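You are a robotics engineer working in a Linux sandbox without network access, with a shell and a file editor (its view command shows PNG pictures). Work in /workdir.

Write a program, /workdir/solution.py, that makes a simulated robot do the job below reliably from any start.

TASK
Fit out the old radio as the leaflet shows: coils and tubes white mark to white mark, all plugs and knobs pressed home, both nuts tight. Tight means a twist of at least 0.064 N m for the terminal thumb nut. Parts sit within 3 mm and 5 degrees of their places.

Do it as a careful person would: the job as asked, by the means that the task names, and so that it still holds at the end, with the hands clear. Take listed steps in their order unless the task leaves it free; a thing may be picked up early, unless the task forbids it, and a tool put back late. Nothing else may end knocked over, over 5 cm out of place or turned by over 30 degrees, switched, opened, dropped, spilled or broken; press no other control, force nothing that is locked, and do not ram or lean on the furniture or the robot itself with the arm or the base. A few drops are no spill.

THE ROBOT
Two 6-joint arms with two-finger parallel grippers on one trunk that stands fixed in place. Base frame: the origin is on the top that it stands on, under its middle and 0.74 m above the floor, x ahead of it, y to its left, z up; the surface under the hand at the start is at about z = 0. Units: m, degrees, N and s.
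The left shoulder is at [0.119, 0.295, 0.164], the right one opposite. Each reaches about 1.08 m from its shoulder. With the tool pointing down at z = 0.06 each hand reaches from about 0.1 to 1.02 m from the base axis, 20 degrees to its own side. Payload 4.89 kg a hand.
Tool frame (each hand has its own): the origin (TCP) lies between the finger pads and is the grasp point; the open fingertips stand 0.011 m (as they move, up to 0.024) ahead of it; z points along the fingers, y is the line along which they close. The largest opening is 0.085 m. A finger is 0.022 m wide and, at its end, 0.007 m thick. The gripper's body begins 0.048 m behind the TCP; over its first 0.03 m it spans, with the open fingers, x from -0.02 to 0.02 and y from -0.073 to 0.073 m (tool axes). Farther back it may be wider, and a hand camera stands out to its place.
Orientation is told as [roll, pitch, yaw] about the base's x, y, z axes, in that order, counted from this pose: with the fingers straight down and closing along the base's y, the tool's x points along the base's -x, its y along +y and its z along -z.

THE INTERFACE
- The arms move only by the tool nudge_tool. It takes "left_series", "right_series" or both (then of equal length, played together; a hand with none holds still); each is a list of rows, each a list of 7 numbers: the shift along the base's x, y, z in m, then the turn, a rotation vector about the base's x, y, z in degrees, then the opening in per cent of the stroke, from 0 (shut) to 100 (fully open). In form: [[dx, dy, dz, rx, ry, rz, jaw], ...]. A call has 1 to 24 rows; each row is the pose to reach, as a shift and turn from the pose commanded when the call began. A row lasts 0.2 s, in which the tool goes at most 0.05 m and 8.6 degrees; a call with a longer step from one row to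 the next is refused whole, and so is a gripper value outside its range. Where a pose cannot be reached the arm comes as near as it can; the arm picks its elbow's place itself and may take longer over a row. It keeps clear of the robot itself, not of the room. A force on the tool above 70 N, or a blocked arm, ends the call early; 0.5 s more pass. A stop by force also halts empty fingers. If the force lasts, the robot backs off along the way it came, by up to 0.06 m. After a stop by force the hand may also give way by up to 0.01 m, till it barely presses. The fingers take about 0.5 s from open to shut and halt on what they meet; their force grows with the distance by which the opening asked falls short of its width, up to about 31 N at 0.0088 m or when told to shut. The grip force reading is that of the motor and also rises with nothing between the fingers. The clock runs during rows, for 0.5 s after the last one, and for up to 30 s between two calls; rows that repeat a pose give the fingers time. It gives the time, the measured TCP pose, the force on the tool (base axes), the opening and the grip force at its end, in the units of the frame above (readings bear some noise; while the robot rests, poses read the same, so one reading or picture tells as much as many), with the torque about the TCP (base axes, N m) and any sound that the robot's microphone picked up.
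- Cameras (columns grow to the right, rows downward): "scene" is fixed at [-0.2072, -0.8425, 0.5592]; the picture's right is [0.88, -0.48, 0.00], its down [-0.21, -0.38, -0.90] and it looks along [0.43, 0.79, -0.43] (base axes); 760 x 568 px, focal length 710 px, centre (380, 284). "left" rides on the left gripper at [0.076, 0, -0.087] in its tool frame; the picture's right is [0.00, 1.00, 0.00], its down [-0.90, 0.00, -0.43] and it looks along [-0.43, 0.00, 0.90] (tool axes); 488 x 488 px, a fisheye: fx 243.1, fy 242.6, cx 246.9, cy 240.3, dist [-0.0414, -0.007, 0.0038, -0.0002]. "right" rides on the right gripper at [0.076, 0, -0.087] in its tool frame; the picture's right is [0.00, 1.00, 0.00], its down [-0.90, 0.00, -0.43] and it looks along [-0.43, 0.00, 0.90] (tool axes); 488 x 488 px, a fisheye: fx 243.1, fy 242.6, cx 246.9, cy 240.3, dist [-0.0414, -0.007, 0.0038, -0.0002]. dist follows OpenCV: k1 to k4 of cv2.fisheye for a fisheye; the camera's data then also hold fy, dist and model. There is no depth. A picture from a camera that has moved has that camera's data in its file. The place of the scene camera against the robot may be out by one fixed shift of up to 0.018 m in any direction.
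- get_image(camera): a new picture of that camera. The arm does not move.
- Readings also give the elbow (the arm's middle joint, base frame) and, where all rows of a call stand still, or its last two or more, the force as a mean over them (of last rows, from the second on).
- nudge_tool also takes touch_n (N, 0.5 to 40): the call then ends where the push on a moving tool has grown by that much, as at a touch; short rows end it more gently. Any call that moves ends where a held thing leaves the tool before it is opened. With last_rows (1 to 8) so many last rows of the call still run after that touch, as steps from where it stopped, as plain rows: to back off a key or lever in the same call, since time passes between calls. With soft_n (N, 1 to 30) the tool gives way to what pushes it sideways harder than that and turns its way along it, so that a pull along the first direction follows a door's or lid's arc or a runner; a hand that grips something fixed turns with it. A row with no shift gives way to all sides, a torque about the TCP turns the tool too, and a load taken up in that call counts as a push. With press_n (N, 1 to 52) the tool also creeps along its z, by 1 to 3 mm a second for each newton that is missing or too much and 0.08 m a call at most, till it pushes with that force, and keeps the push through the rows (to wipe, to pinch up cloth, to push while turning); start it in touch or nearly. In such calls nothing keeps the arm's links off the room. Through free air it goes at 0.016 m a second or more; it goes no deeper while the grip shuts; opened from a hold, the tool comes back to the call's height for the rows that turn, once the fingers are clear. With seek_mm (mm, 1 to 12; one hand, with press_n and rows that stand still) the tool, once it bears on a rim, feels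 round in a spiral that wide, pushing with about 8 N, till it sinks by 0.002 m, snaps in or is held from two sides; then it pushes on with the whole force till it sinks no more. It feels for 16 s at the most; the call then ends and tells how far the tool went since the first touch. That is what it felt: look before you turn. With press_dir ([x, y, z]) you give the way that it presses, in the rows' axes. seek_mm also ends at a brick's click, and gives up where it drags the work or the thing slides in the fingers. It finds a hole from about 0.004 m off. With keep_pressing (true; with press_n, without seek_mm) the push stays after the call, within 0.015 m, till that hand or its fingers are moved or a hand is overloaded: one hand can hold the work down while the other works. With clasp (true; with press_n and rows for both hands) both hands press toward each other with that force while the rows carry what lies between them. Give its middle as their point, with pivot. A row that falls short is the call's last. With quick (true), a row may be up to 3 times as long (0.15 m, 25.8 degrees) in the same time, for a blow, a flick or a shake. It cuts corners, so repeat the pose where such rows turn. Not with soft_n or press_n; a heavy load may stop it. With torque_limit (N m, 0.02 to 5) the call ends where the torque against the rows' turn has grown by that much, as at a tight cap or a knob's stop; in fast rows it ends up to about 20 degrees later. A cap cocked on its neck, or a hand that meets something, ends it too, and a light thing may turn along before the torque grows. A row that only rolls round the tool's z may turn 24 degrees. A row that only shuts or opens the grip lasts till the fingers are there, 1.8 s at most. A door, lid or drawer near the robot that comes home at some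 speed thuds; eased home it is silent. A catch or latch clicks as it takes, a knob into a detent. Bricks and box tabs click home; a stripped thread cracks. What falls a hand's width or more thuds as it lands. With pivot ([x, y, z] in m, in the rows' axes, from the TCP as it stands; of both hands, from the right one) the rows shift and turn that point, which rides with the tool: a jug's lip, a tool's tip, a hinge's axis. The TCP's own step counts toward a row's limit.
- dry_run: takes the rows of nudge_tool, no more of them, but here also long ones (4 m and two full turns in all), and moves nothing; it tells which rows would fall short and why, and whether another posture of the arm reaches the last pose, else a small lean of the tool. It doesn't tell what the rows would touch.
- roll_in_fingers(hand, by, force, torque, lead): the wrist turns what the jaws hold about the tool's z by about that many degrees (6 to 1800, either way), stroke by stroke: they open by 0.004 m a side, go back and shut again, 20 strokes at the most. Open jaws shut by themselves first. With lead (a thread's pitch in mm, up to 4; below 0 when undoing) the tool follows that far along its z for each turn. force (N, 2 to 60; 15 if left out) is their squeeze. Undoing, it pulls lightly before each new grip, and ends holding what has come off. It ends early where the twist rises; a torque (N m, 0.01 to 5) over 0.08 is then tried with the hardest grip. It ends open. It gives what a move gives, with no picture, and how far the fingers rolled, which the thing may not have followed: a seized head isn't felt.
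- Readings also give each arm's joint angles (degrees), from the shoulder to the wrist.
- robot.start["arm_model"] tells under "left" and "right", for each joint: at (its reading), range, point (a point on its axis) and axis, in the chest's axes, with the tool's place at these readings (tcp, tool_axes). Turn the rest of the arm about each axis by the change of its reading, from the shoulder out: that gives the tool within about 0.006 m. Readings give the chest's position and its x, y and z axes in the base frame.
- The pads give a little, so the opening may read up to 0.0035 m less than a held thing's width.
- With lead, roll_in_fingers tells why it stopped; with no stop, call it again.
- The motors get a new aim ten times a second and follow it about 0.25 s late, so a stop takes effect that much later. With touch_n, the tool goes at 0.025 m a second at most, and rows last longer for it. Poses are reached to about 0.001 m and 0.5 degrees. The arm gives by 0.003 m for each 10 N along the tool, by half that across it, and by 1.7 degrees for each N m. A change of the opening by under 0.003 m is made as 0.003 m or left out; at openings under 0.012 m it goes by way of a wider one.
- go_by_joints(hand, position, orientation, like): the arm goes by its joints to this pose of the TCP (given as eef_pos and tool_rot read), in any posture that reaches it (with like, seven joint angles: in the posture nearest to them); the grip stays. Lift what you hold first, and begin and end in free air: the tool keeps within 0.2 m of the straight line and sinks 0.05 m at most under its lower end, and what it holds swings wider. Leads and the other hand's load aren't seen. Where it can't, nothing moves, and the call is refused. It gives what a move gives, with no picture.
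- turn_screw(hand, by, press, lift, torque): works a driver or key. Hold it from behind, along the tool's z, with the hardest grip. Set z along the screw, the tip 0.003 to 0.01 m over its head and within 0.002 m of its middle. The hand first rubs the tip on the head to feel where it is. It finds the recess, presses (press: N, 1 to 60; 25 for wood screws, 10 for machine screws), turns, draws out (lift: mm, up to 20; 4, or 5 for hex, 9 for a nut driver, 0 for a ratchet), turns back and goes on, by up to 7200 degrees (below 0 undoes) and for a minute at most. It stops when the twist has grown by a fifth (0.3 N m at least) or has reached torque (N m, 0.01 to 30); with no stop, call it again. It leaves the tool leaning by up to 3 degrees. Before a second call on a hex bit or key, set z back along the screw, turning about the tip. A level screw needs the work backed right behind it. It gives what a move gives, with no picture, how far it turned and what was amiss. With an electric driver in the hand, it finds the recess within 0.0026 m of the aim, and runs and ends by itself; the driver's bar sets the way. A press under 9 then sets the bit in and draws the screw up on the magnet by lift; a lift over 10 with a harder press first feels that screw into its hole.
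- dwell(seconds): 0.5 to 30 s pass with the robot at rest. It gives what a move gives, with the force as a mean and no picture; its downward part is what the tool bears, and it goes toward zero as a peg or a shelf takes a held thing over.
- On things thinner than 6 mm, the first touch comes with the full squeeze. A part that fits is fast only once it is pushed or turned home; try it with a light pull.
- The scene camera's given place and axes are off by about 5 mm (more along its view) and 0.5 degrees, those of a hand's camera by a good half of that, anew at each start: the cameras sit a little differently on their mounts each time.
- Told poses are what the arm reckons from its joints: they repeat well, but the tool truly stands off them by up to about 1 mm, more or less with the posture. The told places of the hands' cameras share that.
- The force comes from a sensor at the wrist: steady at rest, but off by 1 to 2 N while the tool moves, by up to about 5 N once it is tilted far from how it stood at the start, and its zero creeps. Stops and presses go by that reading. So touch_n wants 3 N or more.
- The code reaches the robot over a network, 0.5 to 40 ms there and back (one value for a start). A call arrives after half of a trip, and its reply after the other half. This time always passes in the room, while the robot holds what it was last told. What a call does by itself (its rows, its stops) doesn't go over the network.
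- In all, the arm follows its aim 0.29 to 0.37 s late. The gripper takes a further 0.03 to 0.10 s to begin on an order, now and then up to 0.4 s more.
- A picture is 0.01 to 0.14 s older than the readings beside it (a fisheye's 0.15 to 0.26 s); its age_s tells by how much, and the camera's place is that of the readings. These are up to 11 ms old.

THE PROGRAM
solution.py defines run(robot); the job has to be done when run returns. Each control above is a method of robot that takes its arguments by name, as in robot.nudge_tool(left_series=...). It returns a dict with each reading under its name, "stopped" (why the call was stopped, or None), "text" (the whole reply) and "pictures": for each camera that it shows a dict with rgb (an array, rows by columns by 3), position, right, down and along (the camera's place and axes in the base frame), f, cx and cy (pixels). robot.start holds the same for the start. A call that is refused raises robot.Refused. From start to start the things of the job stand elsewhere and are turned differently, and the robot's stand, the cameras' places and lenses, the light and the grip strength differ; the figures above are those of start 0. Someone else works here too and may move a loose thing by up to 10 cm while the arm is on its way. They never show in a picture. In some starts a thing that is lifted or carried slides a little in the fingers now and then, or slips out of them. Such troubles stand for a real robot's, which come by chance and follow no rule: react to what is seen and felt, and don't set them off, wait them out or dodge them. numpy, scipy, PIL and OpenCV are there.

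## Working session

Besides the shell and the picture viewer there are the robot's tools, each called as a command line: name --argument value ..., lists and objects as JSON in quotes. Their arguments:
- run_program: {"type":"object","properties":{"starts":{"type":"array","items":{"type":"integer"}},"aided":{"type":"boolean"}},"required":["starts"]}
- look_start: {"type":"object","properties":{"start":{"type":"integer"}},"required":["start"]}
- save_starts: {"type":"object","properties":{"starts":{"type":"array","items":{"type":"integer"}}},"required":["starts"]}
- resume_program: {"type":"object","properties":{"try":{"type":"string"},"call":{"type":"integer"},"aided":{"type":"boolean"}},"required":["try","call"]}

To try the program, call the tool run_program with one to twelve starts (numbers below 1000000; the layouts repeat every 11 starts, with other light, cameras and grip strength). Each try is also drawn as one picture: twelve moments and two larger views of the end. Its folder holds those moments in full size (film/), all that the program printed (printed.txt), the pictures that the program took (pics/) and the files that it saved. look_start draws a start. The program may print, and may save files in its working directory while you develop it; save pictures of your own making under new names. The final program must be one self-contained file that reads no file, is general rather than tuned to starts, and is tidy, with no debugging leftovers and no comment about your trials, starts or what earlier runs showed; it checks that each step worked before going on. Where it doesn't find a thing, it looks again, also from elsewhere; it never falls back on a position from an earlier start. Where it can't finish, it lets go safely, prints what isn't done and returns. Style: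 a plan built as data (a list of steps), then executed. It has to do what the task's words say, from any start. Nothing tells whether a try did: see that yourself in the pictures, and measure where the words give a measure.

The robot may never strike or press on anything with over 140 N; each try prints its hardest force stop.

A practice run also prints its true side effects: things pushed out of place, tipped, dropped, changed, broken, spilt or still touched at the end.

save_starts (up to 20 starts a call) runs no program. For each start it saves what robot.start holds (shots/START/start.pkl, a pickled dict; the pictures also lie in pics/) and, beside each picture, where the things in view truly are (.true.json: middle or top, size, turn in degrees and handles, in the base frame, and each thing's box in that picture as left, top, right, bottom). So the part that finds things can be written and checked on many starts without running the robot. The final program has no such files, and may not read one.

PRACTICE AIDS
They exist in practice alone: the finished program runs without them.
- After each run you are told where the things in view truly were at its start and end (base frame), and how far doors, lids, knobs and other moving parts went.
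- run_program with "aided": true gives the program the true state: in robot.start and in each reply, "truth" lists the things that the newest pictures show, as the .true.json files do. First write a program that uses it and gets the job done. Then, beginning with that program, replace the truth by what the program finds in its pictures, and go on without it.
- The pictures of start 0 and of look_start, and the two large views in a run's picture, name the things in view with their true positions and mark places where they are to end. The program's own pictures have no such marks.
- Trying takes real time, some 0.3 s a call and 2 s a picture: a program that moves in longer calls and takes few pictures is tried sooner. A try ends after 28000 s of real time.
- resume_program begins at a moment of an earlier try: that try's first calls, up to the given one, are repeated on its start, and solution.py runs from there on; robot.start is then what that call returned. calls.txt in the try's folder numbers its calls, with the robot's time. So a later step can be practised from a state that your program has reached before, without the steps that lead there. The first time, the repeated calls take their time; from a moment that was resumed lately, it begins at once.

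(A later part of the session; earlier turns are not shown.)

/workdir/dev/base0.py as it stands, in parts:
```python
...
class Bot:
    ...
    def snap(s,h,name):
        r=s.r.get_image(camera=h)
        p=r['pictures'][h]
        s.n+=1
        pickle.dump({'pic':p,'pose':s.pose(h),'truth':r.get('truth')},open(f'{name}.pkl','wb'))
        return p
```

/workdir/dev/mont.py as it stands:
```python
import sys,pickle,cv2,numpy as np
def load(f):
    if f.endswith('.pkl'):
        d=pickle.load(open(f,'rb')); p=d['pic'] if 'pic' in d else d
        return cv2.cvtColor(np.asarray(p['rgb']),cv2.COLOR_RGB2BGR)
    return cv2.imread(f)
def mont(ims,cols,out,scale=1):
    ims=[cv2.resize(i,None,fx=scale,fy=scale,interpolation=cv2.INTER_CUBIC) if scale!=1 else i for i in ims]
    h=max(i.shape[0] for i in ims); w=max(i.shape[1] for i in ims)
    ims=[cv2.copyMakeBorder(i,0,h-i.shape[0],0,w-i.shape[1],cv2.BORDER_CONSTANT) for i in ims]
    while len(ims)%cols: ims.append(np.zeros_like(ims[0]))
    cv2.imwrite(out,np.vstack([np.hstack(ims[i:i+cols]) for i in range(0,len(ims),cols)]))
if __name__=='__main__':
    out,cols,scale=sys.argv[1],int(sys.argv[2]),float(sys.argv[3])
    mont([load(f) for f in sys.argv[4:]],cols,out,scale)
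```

View /workdir/pics/m1.png

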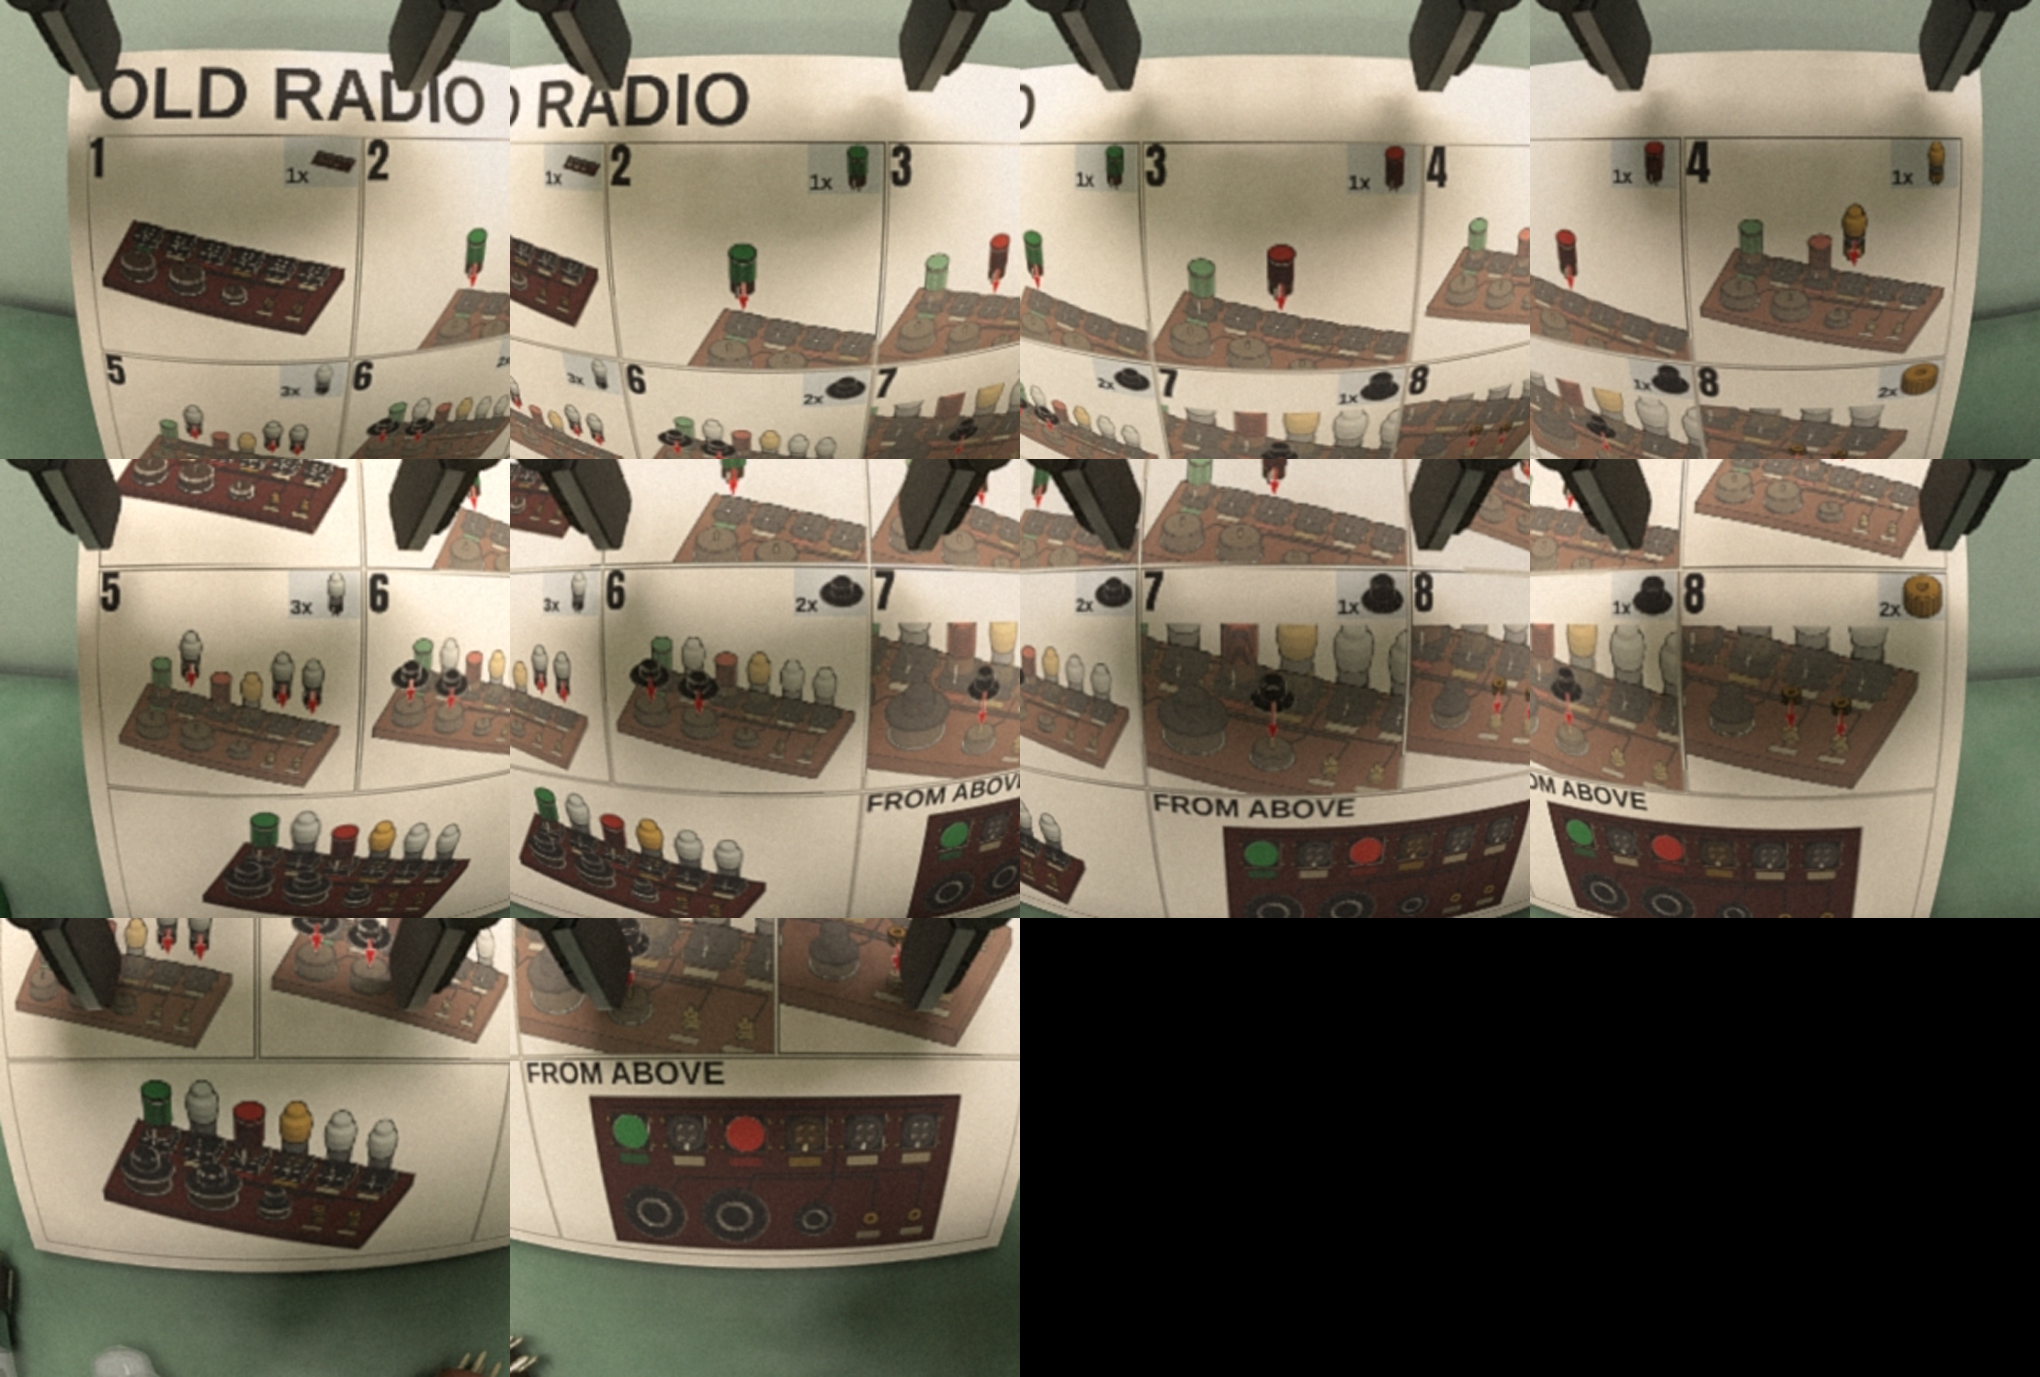

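View /workdir/pics/m2.png

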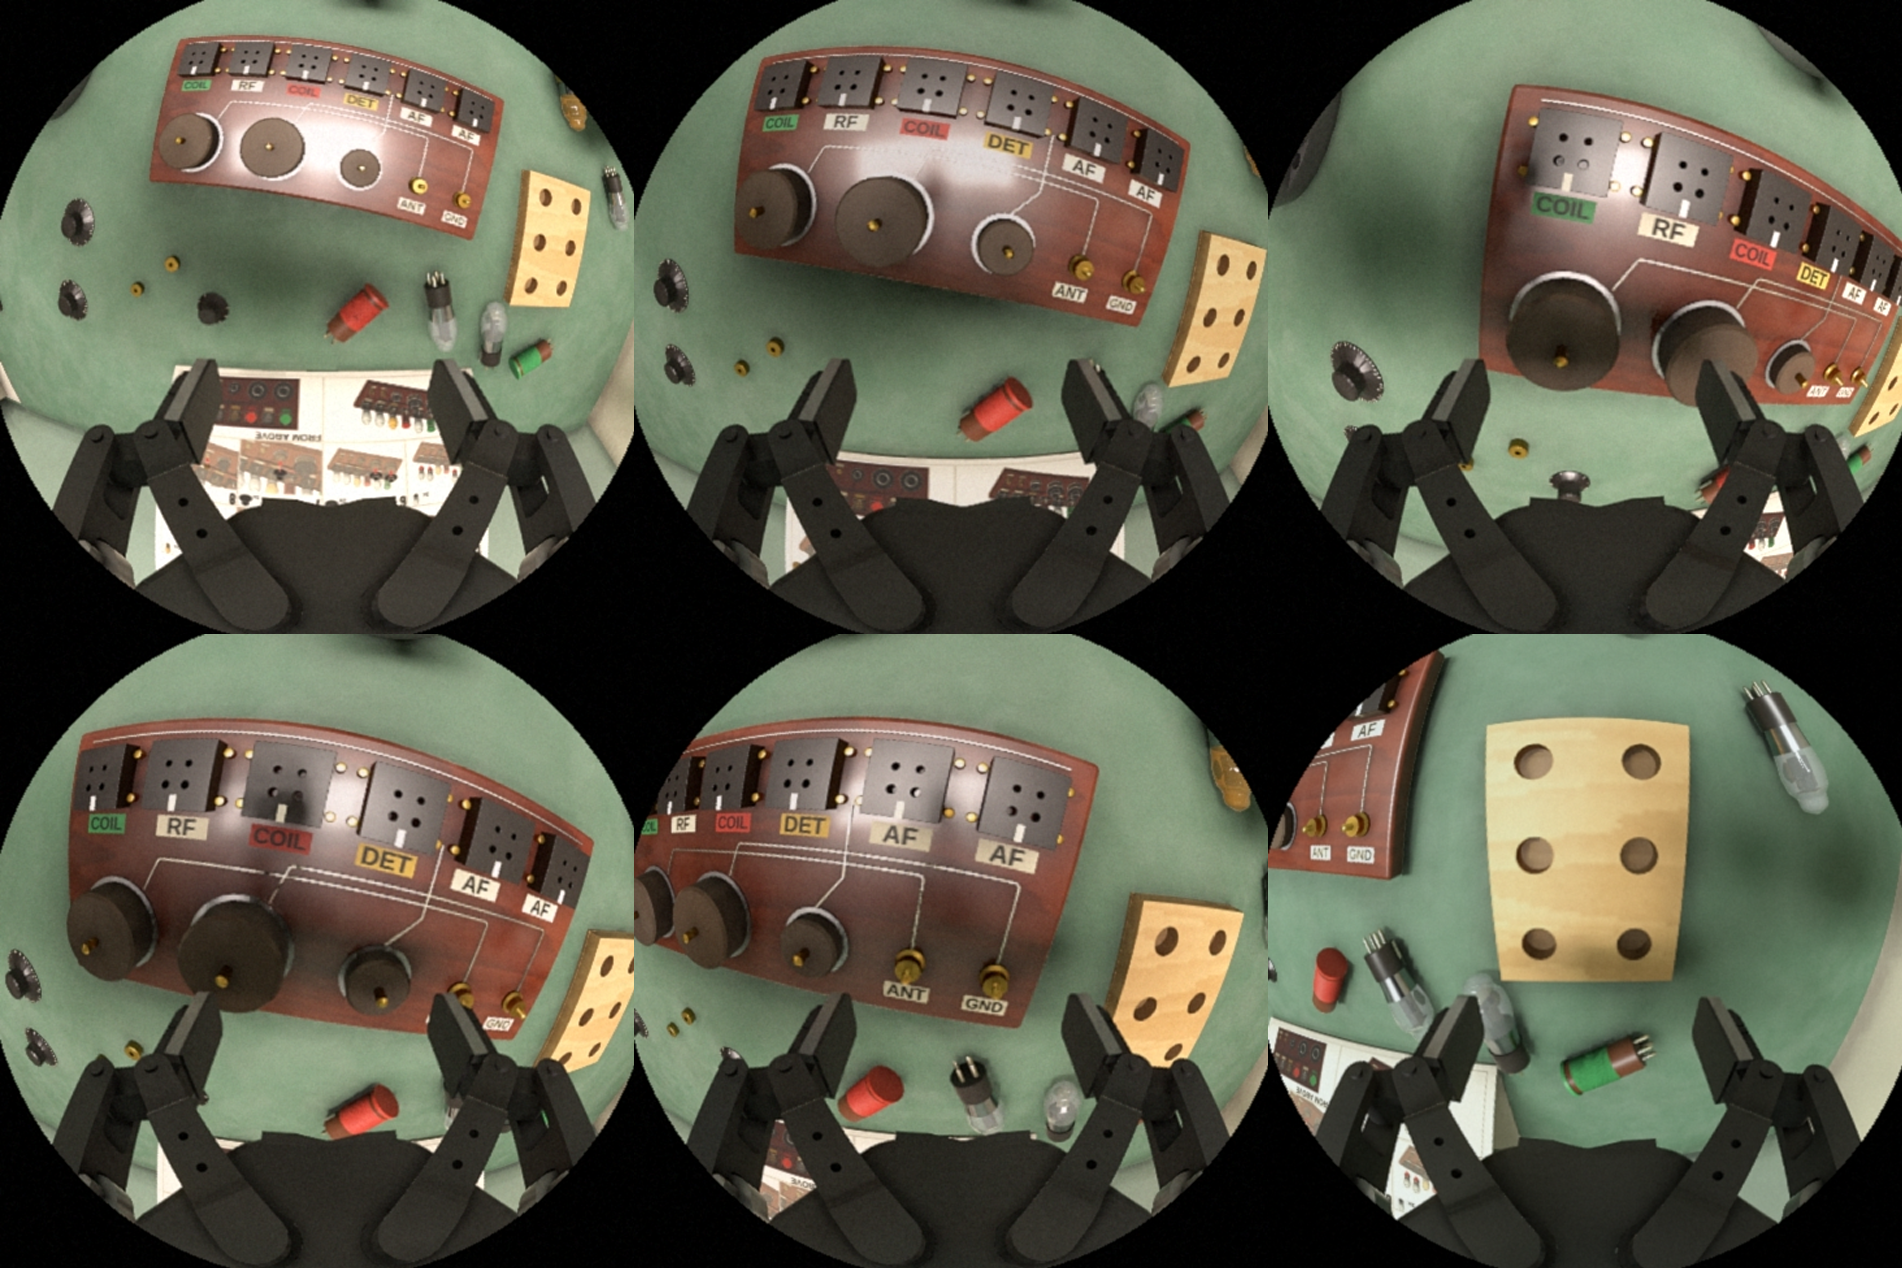

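View /workdir/pics/m3.png

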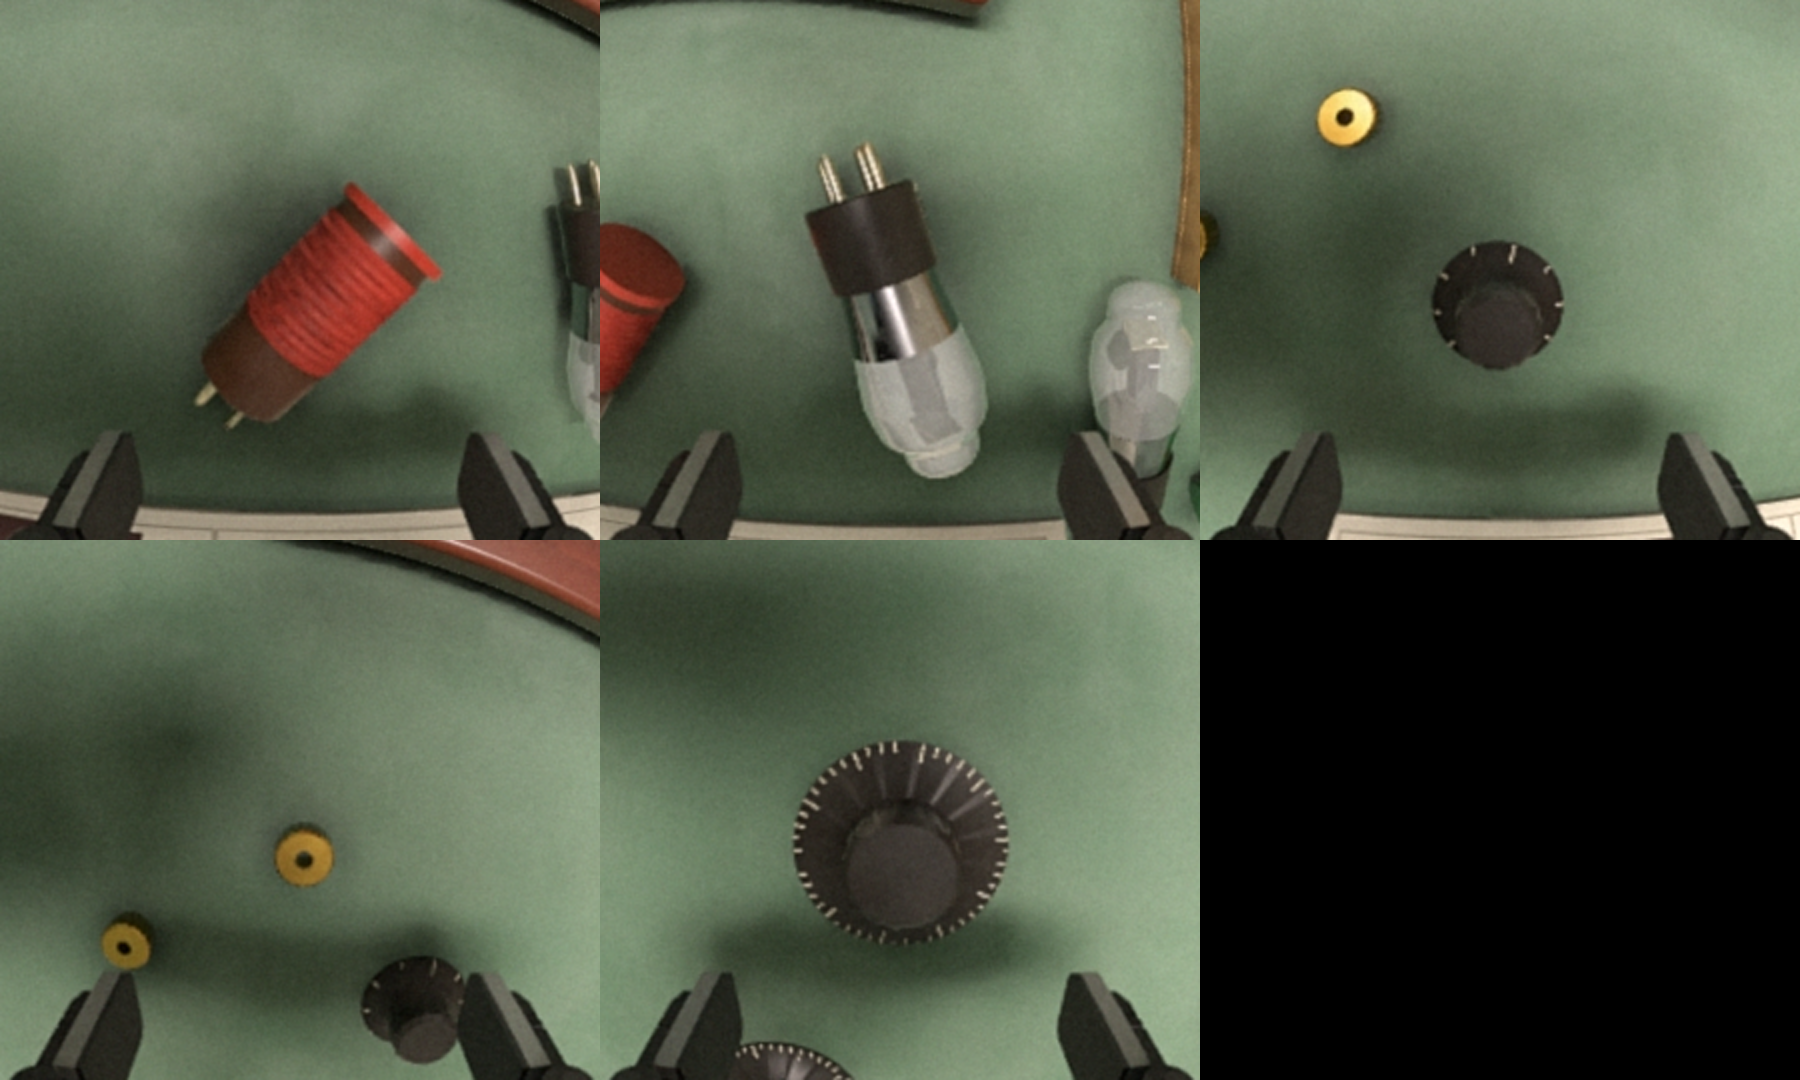

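```bash
cd /workdir; cat > dev/camlib.py <<'EOF'
import numpy as np, cv2, pickle
class Cam:
    def __init__(s,p):
        s.rgb=np.asarray(p['rgb']); s.pos=np.array(p['position'],float)
        R=np.array([p['right'],p['down'],p['along']],float).T
        u,_,vt=np.linalg.svd(R); s.R=u@vt
        s.f=np.array([p['f'],p.get('fy',p['f'])]); s.c=np.array([p['cx'],p['cy']])
        s.k=np.array(p['dist']) if p.get('model')=='fisheye' else None
    def project(s,P):
        q=(np.asarray(P,float)-s.pos)@s.R
        if s.k is None: return q[...,:2]/np.maximum(q[...,2:],1e-6)*s.f+s.c
        r=np.maximum(np.linalg.norm(q[...,:2],axis=-1),1e-9); t=np.arctan2(r,q[...,2]); t2=t*t
        d=t*(1+t2*(s.k[0]+t2*(s.k[1]+t2*(s.k[2]+t2*s.k[3]))))
        return q[...,:2]*(d/r)[...,None]*s.f+s.c
    def ray(s,uv):
        m=(np.asarray(uv,float)-s.c)/s.f
        if s.k is None: v=np.concatenate([m,np.ones_like(m[...,:1])],-1)
        else:
            d=np.maximum(np.linalg.norm(m,axis=-1),1e-9); t=d.copy()
            for _ in range(12):
                t2=t*t; t=d/(1+t2*(s.k[0]+t2*(s.k[1]+t2*(s.k[2]+t2*s.k[3]))))
            v=np.concatenate([m*(np.sin(t)/d)[...,None],np.cos(t)[...,None]],-1)
        v=v/np.linalg.norm(v,axis=-1,keepdims=True)
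        return v@s.R.T
    def hit(s,uv,z):
        r=s.ray(uv); return s.pos+r*((z-s.pos[2])/r[...,2:])
    def ortho(s,x0,x1,y0,y1,res,z=0):
        X,Y=np.meshgrid(np.arange(x1,x0,-res),np.arange(y1,y0,-res),indexing='ij')
        uv=s.project(np.stack([X,Y,np.full_like(X,z)],-1)).astype(np.float32)
        return cv2.remap(s.rgb,uv[...,0],uv[...,1],cv2.INTER_CUBIC)
def triang(cams,uvs):
    A=np.zeros((3,3)); b=np.zeros(3)
    for c,uv in zip(cams,uvs):
        r=c.ray(uv); M=np.eye(3)-np.outer(r,r); A+=M; b+=M@c.pos
    return np.linalg.solve(A,b)
EOF
python3 - <<'EOF'
import sys; sys.path.insert(0,'/workdir/dev')
from mont import *; from camlib import *
ims=[]
for i in range(11):
    d=pickle.load(open(f'/workdir/shots/{i}/start.pkl','rb'))
    print(i,[ (c,d['pictures'][c]['f'],d['pictures'][c]['cx'],d['pictures'][c]['cy'],d['pictures'][c].get('dist')) for c in ['left','right']])
    c=Cam(d['pictures']['left'])
    o=c.ortho(-0.2,1.0,-0.2,1.0,0.003)[...,::-1].copy()
    for k in np.arange(-0.2,1.01,0.1):
        v=int(round((1.0-k)/0.003)); cv2.line(o,(v,0),(v,6),(0,0,255)); cv2.line(o,(0,v),(6,v),(0,0,255)); cv2.putText(o,f'{k:.1f}',(v-10,18),0,0.35,(255,255,0)); cv2.putText(o,f'{k:.1f}',(8,v+4),0,0.35,(255,255,0))
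    ims.append(o)
mont(ims,4,'/workdir/pics/m1.png')
S={i:Cam(pickle.load(open(f'/workdir/shots/{i}/start.pkl','rb'))['pictures']['scene']) for i in range(11)}
print('bracket front',triang([S[2],S[5],S[6],S[8],S[10]],[(2018-1520,405),(1899-1520,1039-568),(385,490),(1789-1520,415),(1106-760,1006-568)]))
print('bracket rear ring',triang([S[2],S[8],S[10],S[0]],[(2029-1520,524),(1722-1520,513),(1031-760,1072-568),(150,332)]))
print('pole foot',triang([S[2],S[8],S[10],S[0]],[(2022-1520,462),(1760-1520,465),(1072-760,1036-568),(207,330)]))
for i,uv in [(0,(82,0)),(9,(117,2)),(7,(903-760,0))]:
    r=S[i].ray(uv); print(i,S[i].pos+r*(0-S[i].pos[1])/r[1])
EOF
```

```text
0 [('left', 243.1, 246.9, 240.3, array([-0.0414, -0.007 ,  0.0038, -0.0002])), ('right', 243.1, 246.9, 240.3, array([-0.0414, -0.007 ,  0.0038, -0.0002]))]
1 [('left', 243.1, 246.9, 240.3, array([-0.0414, -0.007 ,  0.0038, -0.0002])), ('right', 243.1, 246.9, 240.3, array([-0.0414, -0.007 ,  0.0038, -0.0002]))]
2 [('left', 243.1, 246.9, 240.3, array([-0.0414, -0.007 ,  0.0038, -0.0002])), ('right', 243.1, 246.9, 240.3, array([-0.0414, -0.007 ,  0.0038, -0.0002]))]
3 [('left', 243.1, 246.9, 240.3, array([-0.0414, -0.007 ,  0.0038, -0.0002])), ('right', 243.1, 246.9, 240.3, array([-0.0414, -0.007 ,  0.0038, -0.0002]))]
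4 [('left', 243.1, 246.9, 240.3, array([-0.0414, -0.007 ,  0.0038, -0.0002])), ('right', 243.1, 246.9, 240.3, array([-0.0414, -0.007 ,  0.0038, -0.0002]))]
5 [('left', 243.1, 246.9, 240.3, array([-0.0414, -0.007 ,  0.0038, -0.0002])), ('right', 243.1, 246.9, 240.3, array([-0.0414, -0.007 ,  0.0038, -0.0002]))]
6 [('left', 243.1, 246.9, 240.3, array([-0.0414, -0.007 ,  0.0038, -0.0002])), ('right', 243.1, 246.9, 240.3, array([-0.0414, -0.007 ,  0.0038, -0.0002]))]
7 [('left', 243.1, 246.9, 240.3, array([-0.0414, -0.007 ,  0.0038, -0.0002])), ('right', 243.1, 246.9, 240.3, array([-0.0414, -0.007 ,  0.0038, -0.0002]))]
8 [('left', 243.1, 246.9, 240.3, array([-0.0414, -0.007 ,  0.0038, -0.0002])), ('right', 243.1, 246.9, 240.3, array([-0.0414, -0.007 ,  0.0038, -0.0002]))]
9 [('left', 243.1, 246.9, 240.3, array([-0.0414, -0.007 ,  0.0038, -0.0002])), ('right', 243.1, 246.9, 240.3, array([-0.0414, -0.007 ,  0.0038, -0.0002]))]
10 [('left', 243.1, 246.9, 240.3, array([-0.0414, -0.007 ,  0.0038, -0.0002])), ('right', 243.1, 246.9, 240.3, array([-0.0414, -0.007 ,  0.0038, -0.0002]))]
bracket front [0.07624337 0.00131867 0.14056054]
bracket rear ring [-0.06977268  0.00552914  0.11094773]
pole foot [0.00706259 0.00615587 0.09523979]
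0 [-0.0995457   0.          0.51002242]
9 [-0.14764985  0.          0.72561489]
7 [-0.16814857  0.          0.71709931]
```

View /workdir/pics/m1.png

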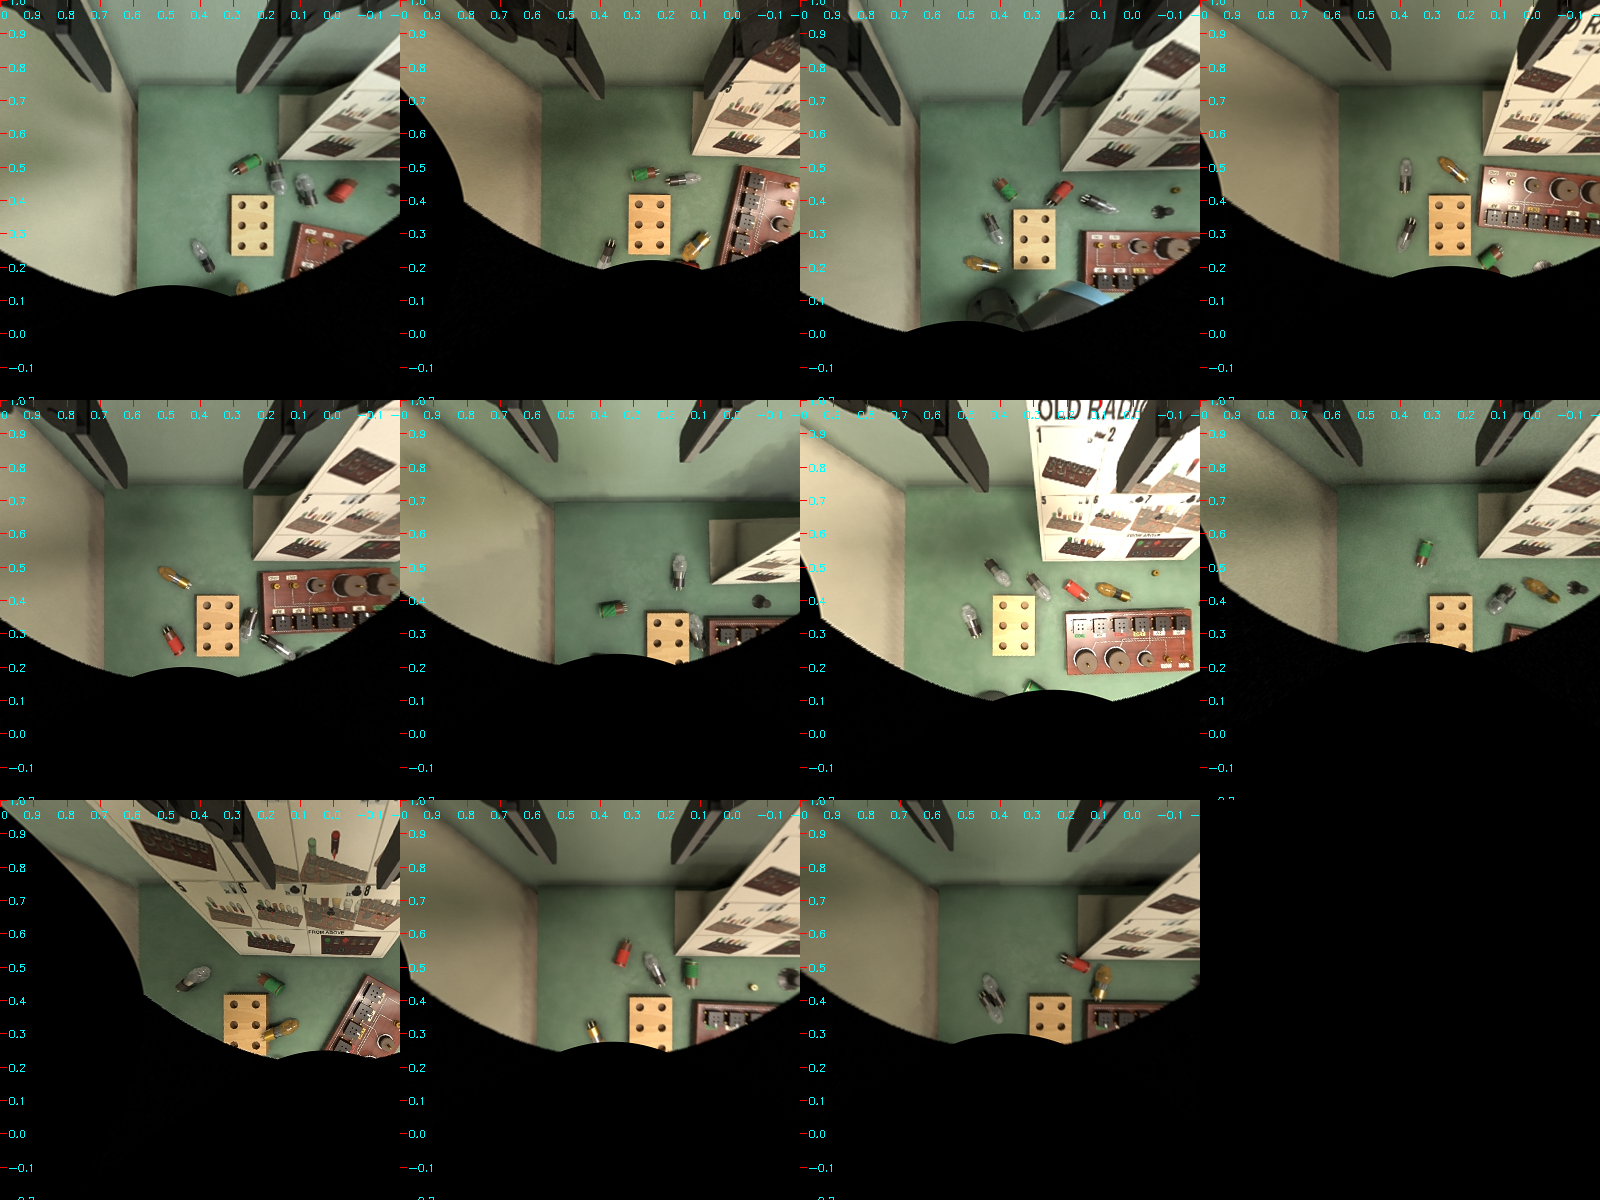

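```bash
cd /workdir; cat > dev/a_core.py <<'EOF'
import itertools
from dataclasses import dataclass, field

import cv2
import numpy as np
from scipy import ndimage
from scipy.spatial.transform import Rotation

# ---------------------------------------------------------------------------------------------
# Geometry helpers (metres and degrees; a pose is a 4 x 4 matrix)
# ---------------------------------------------------------------------------------------------

X, Y, Z = np.eye(3)
DOWN = np.diag([-1.0, 1.0, -1.0])
HANDS = ("left", "right")


class Trouble(Exception):
    """A step did not work as planned."""


def other(hand):
    return "left" if hand == "right" else "right"


def norm(v):
    return np.linalg.norm(v, axis=-1)


def unit(v):
    v = np.asarray(v, float)
    return v / np.maximum(norm(v), 1e-12)[..., None]


def wrap(angle):
    return (angle + 180.0) % 360.0 - 180.0


def heading(v):
    return float(np.degrees(np.arctan2(v[1], v[0])))


def angle_between(a, b):
    return float(np.degrees(np.arccos(np.clip(unit(a) @ unit(b), -1, 1))))


def turn(vector):
    return Rotation.from_rotvec(vector, degrees=True).as_matrix()


def turn_vector(matrix):
    return Rotation.from_matrix(matrix).as_rotvec(degrees=True)


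def pose(position=(0, 0, 0), axes=None):
    result = np.eye(4)
    result[:3, 3] = position
    if axes is not None:
        result[:3, :3] = axes
    return result


def frame(position, z, x):
    """The pose whose z axis is z and whose x axis lies nearest to x."""
    z = unit(z)
    y = unit(np.cross(z, x))
    return pose(position, np.column_stack([np.cross(y, z), y, z]))


def inverse(t):
    return pose(-t[:3, :3].T @ t[:3, 3], t[:3, :3].T)


def apply(t, points):
    return np.asarray(points, float) @ t[:3, :3].T + t[:3, 3]


def shifted(t, shift):
    return pose(t[:3, 3] + shift, t[:3, :3])


def spun(t, angle):
    """The pose turned about its own z axis."""
    return t @ pose(axes=turn(Z * angle))


def pointing_down(position, yaw=0.0):
    return pose(position, turn(Z * yaw) @ DOWN)


def blend(a, b, share):
    swing = turn_vector(b[:3, :3] @ a[:3, :3].T)
    return pose(a[:3, 3] + (b[:3, 3] - a[:3, 3]) * share, turn(swing * share) @ a[:3, :3])


def apart(a, b):
    """Distance and angle between two poses."""
    return norm(b[:3, 3] - a[:3, 3]), norm(turn_vector(b[:3, :3] @ a[:3, :3].T))


# ---------------------------------------------------------------------------------------------
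# The arms: kinematics and a hull of balls
# ---------------------------------------------------------------------------------------------

STROKE = 0.085
CAMERA_MOUNT = frame((0.076, 0, -0.087), (-0.4286, 0, 0.9035), Y)


def finger_reach(gap):
    """How far the fingertips stand ahead of the TCP at an opening."""
    return np.interp(gap, [0.0, 0.02, 0.04, 0.06, 0.085], [0.024, 0.0238, 0.0222, 0.0187, 0.011])


def hand_balls(gap):
    """Balls (x, y, z, radius) in the tool frame that cover the gripper and its camera."""
    tip, half = finger_reach(gap), gap / 2
    balls = [(0, 0, z, 0.040) for z in (-0.105, -0.135)]
    balls += [(0, 0, -0.072, 0.026), (0.081, 0, -0.098, 0.023), (0.05, 0, -0.11, 0.018)]
    for side in (-1, 1):
        balls += [(x, side * (half + 0.004), tip - back, 0.0042)
                  for x in (-0.0075, 0, 0.0075) for back in (0.004, 0.012, 0.02, 0.028)]
        balls += [(x, side * (half + 0.011), tip - 0.038, 0.011) for x in (-0.005, 0.005)]
        balls += [(0, side * (half + 0.013), tip - 0.055, 0.018),
                  (0, side * (0.032 + 0.5 * half), -0.07, 0.021),
                  (0, side * 0.03, -0.075, 0.024)]
    return np.array(balls)


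class Arm:
    """A six-joint arm; the left one is the mirror image of the right one."""

    UPPER, FORE, OFFSET, WRIST, TOOL = 0.425, 0.392, 0.134, 0.1, 0.242

    def __init__(self, name, start):
        model = start["arm_model"][name]
        self.mirror = np.array([1.0, 1.0 if name == "right" else -1.0, 1.0])
        self.shoulder = (np.array(model["point"][0]) + start["chest position"]) * self.mirror
        self.limits = np.delete(np.array(model["range"]), 2, axis=0) + [1.0, -1.0]

    def links(self, joints):
        """For rows of joint angles: points along the arm, its sideways axis and the tool's pose."""
        q = np.radians(np.atleast_2d(joints))[:, :, None]
        out = np.cos(q[:, 0]) * X + np.sin(q[:, 0]) * Y
        side = np.cross(Z, out)

        def leaning(angle):
            return np.sin(angle) * out + np.cos(angle) * Z

        pitch = q[:, 1] + q[:, 2] - q[:, 3]
        elbow = self.shoulder + self.UPPER * leaning(q[:, 1])
        wrist = elbow + self.FORE * leaning(q[:, 1] + q[:, 2])
        link = leaning(pitch + np.pi / 2)
        centre = wrist + self.OFFSET * side + self.WRIST * link
        z = np.cos(q[:, 4]) * side - np.sin(q[:, 4]) * leaning(pitch)
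        x = -link * np.cos(q[:, 5]) - np.cross(z, link) * np.sin(q[:, 5])
        x, z = x * self.mirror, z * self.mirror
        tool = np.tile(np.eye(4), (len(q), 1, 1))
        tool[:, :3] = np.stack([x, np.cross(z, x), z, centre * self.mirror + self.TOOL * z], -1)
        points = [np.broadcast_to(self.shoulder, elbow.shape), elbow, wrist, centre]
        return [p * self.mirror for p in points], side * self.mirror, tool

    def tool(self, joints):
        return self.links(joints)[2][0]

    def solve(self, tool):
        """The elbow-up joint angles that reach a pose, or None."""
        x, z, tcp = (tool[:3, i] * self.mirror for i in (0, 2, 3))
        centre = tcp - self.TOOL * z - self.shoulder
        radius = np.hypot(*centre[:2])
        if radius < self.OFFSET + 0.02:
            return None
        pan = np.arctan2(centre[1], centre[0]) - np.arcsin(self.OFFSET / radius)
        out, side = np.array([[np.cos(pan), np.sin(pan), 0], [-np.sin(pan), np.cos(pan), 0]])
        pitch = np.arctan2(-z @ out, -z[2])
        link = np.cos(pitch) * out - np.sin(pitch) * Z
        wrist = centre - self.WRIST * link
        ahead, up = wrist @ out, wrist[2]
        bend = (ahead ** 2 + up ** 2 - self.UPPER ** 2 - self.FORE ** 2) / (2 * self.UPPER * self.FORE)
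        if abs(bend) > 0.97 or abs(z @ side) > 0.96:
            return None
        bend = np.arccos(bend)
        lift = np.arctan2(ahead, up) - np.arctan2(self.FORE * np.sin(bend),
                                                  self.UPPER + self.FORE * np.cos(bend))
        roll = np.arctan2(-x @ np.cross(z, link), -x @ link)
        joints = np.degrees([pan, lift, bend, lift + bend - pitch, np.arccos(z @ side), roll])
        inside = np.all(joints >= self.limits[:, 0]) and np.all(joints <= self.limits[:, 1])
        return joints if inside else None

    def balls(self, joints, gap, load=None):
        """Hulls of the shoulder with the upper arm, of the forearm with the wrist, and of the hand."""
        (shoulder, elbow, wrist, centre), side, tool = self.links(joints)

        def rod(a, b, radius, count):
            share = np.linspace(0, 1, count)[None, :, None]
            points = a[:, None] * (1 - share) + b[:, None] * share
            return np.concatenate([points, np.full_like(points[..., :1], radius)], -1)

        bend = wrist + self.OFFSET * side
        along = tool[:, :3, 2]
        near = [rod(shoulder - 0.15 * Z, shoulder - 0.11 * Z, 0.076, 2),
                rod(shoulder - 0.07 * Z, shoulder + 0.02 * Z, 0.063, 4),
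                rod(shoulder + 0.04 * side, shoulder + 0.158 * side, 0.063, 5),
                rod(shoulder + 0.138 * side, elbow + 0.138 * side, 0.053, 13),
                rod(elbow + 0.02 * side, elbow + 0.158 * side, 0.062, 5)]
        far = [rod(elbow + 0.007 * side, wrist + 0.007 * side, 0.042, 14),
               rod(wrist - 0.013 * side, bend, 0.044, 6),
               rod(bend - 0.2 * (centre - bend), centre, 0.044, 5),
               rod(centre - 0.02 * along, centre + 0.09 * along, 0.044, 5)]
        local = hand_balls(gap) if load is None else np.vstack([hand_balls(gap), load])
        hand = np.empty((len(tool), len(local), 4))
        hand[..., :3] = local[:, :3] @ tool[:, :3, :3].transpose(0, 2, 1) + tool[:, None, :3, 3]
        hand[..., 3] = local[:, 3]
        return np.concatenate(near, 1), np.concatenate(far, 1), hand


def ball_gap(a, b):
    """The least gap between two sets of balls, for each row of the first."""
    squares = (a[..., :3] ** 2).sum(-1)[..., None] + (b[..., :3] ** 2).sum(-1)[..., None, :]
    squares -= 2 * a[..., :3] @ np.swapaxes(b[..., :3], -1, -2)
    return (np.sqrt(np.maximum(squares, 0)) - a[..., 3:] - b[..., None, :, 3]).min((-1, -2))
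EOF
python3 - <<'EOF'
import sys,pickle; sys.path.insert(0,'/workdir/dev')
from a_core import *
from camlib import *
for i in range(4):
    d=pickle.load(open(f'/workdir/shots/{i}/start.pkl','rb'))
    for h in HANDS:
        a=Arm(h,d); q=np.delete(d['arm_model'][h]['at'],2)
        T=a.tool(q); print(h,(T[:3,3]-d[h+'_eef_pos']).round(4),turn_vector(T[:3,:3]@DOWN).round(2),(a.solve(T)-q).round(3), d['arm_model'][h]['point'][0])
d=pickle.load(open(f'/workdir/shots/0/start.pkl','rb')); a=Arm('right',d)
T=a.tool([43.0, 37.4,129.5, 248.1, 123.9, 175.7]); print(T[:3,3],Rotation.from_matrix(T[:3,:3]@DOWN).as_euler('xyz',degrees=True))
n,f,h=a.balls([43.0, 37.4,129.5, 248.1, 123.9, 175.7],0.085); k=np.argmin(f[0,:,2]); print(f[0,k])
S={i:Cam(pickle.load(open(f'/workdir/shots/{i}/start.pkl','rb'))['pictures']['scene']) for i in range(11)}
# wall corner (vertical line): intersect in plan
A=np.zeros((2,2));b=np.zeros(2)
for i,uv in [(0,(438,100)),(1,(391,150)),(3,(398,100)),(7,(430,100)),(9,(427,100)),(10,(398,50))]:
    r=unit(S[i].ray(uv)[:2]); M=np.eye(2)-np.outer(r,r); A+=M; b+=M@S[i].pos[:2]
print('wall corner',np.linalg.solve(A,b))
for i,uv in [(0,(738,193)),(1,(672,148)),(3,(650,170))]: print(i,S[i].hit(uv,0.265))
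for i,uv in [(0,(632,381)),(1,(548,376)),(3,(527,377))]: print(i,S[i].hit(uv,0.0))
for i,uv in [(0,(718,351)),(1,(668,352)),(3,(638,347))]: print(i,S[i].hit(uv,0.0))
EOF
```

```text
left [0.     0.0002 0.0002] [-0.07  0.03  0.02] [-0. -0. -0. -0.  0. -0.] [0.06, 0.42, 0.0]
right [0.0004 0.0003 0.0001] [-0.02 -0.   -0.02] [0. 0. 0. 0. 0. 0.] [0.06, -0.42, 0.0]
left [-0.     -0.0001  0.    ] [-0.03 -0.04 -0.  ] [-0. -0.  0.  0.  0. -0.] [0.06, 0.42, 0.0]
right [ 0.0002  0.0001 -0.0001] [ 0.01 -0.02 -0.02] [0. 0. 0. 0. 0. 0.] [0.06, -0.42, 0.0]
left [ 0.0001 -0.      0.0001] [ 0.03 -0.04 -0.01] [ 0. -0.  0.  0.  0.  0.] [0.06, 0.42, 0.0]
right [0.0002 0.0001 0.0001] [ 0.03 -0.04  0.01] [ 0.  0. -0. -0.  0.  0.] [0.06, -0.42, 0.0]
left [0.0002 0.0002 0.0003] [-0.02  0.    0.01] [-0. -0.  0.  0.  0. -0.] [0.06, 0.42, 0.0]
right [0.0004 0.0002 0.0002] [ 0.03 -0.04 -0.01] [-0. -0.  0. -0.  0. -0.] [0.06, -0.42, 0.0]
[ 0.47099237 -0.03826213  0.18792128] [  51.4206741    78.25097369 -119.20413042]
[ 0.22034109 -0.08744414  0.10006307  0.044     ]
wall corner [0.75314384 0.64076218]
0 [ 0.64175974 -0.27801358  0.265     ]
1 [ 0.68646467 -0.28910546  0.265     ]
3 [ 0.68466836 -0.25391317  0.265     ]
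0 [ 0.51867802 -0.26335653  0.        ]
1 [ 0.54904364 -0.27560258  0.        ]
3 [ 0.54062007 -0.25207775  0.        ]
0 [ 0.69789034 -0.26617217  0.        ]
1 [ 0.73439164 -0.28439823  0.        ]
3 [ 0.72808492 -0.24894995  0.        ]
```

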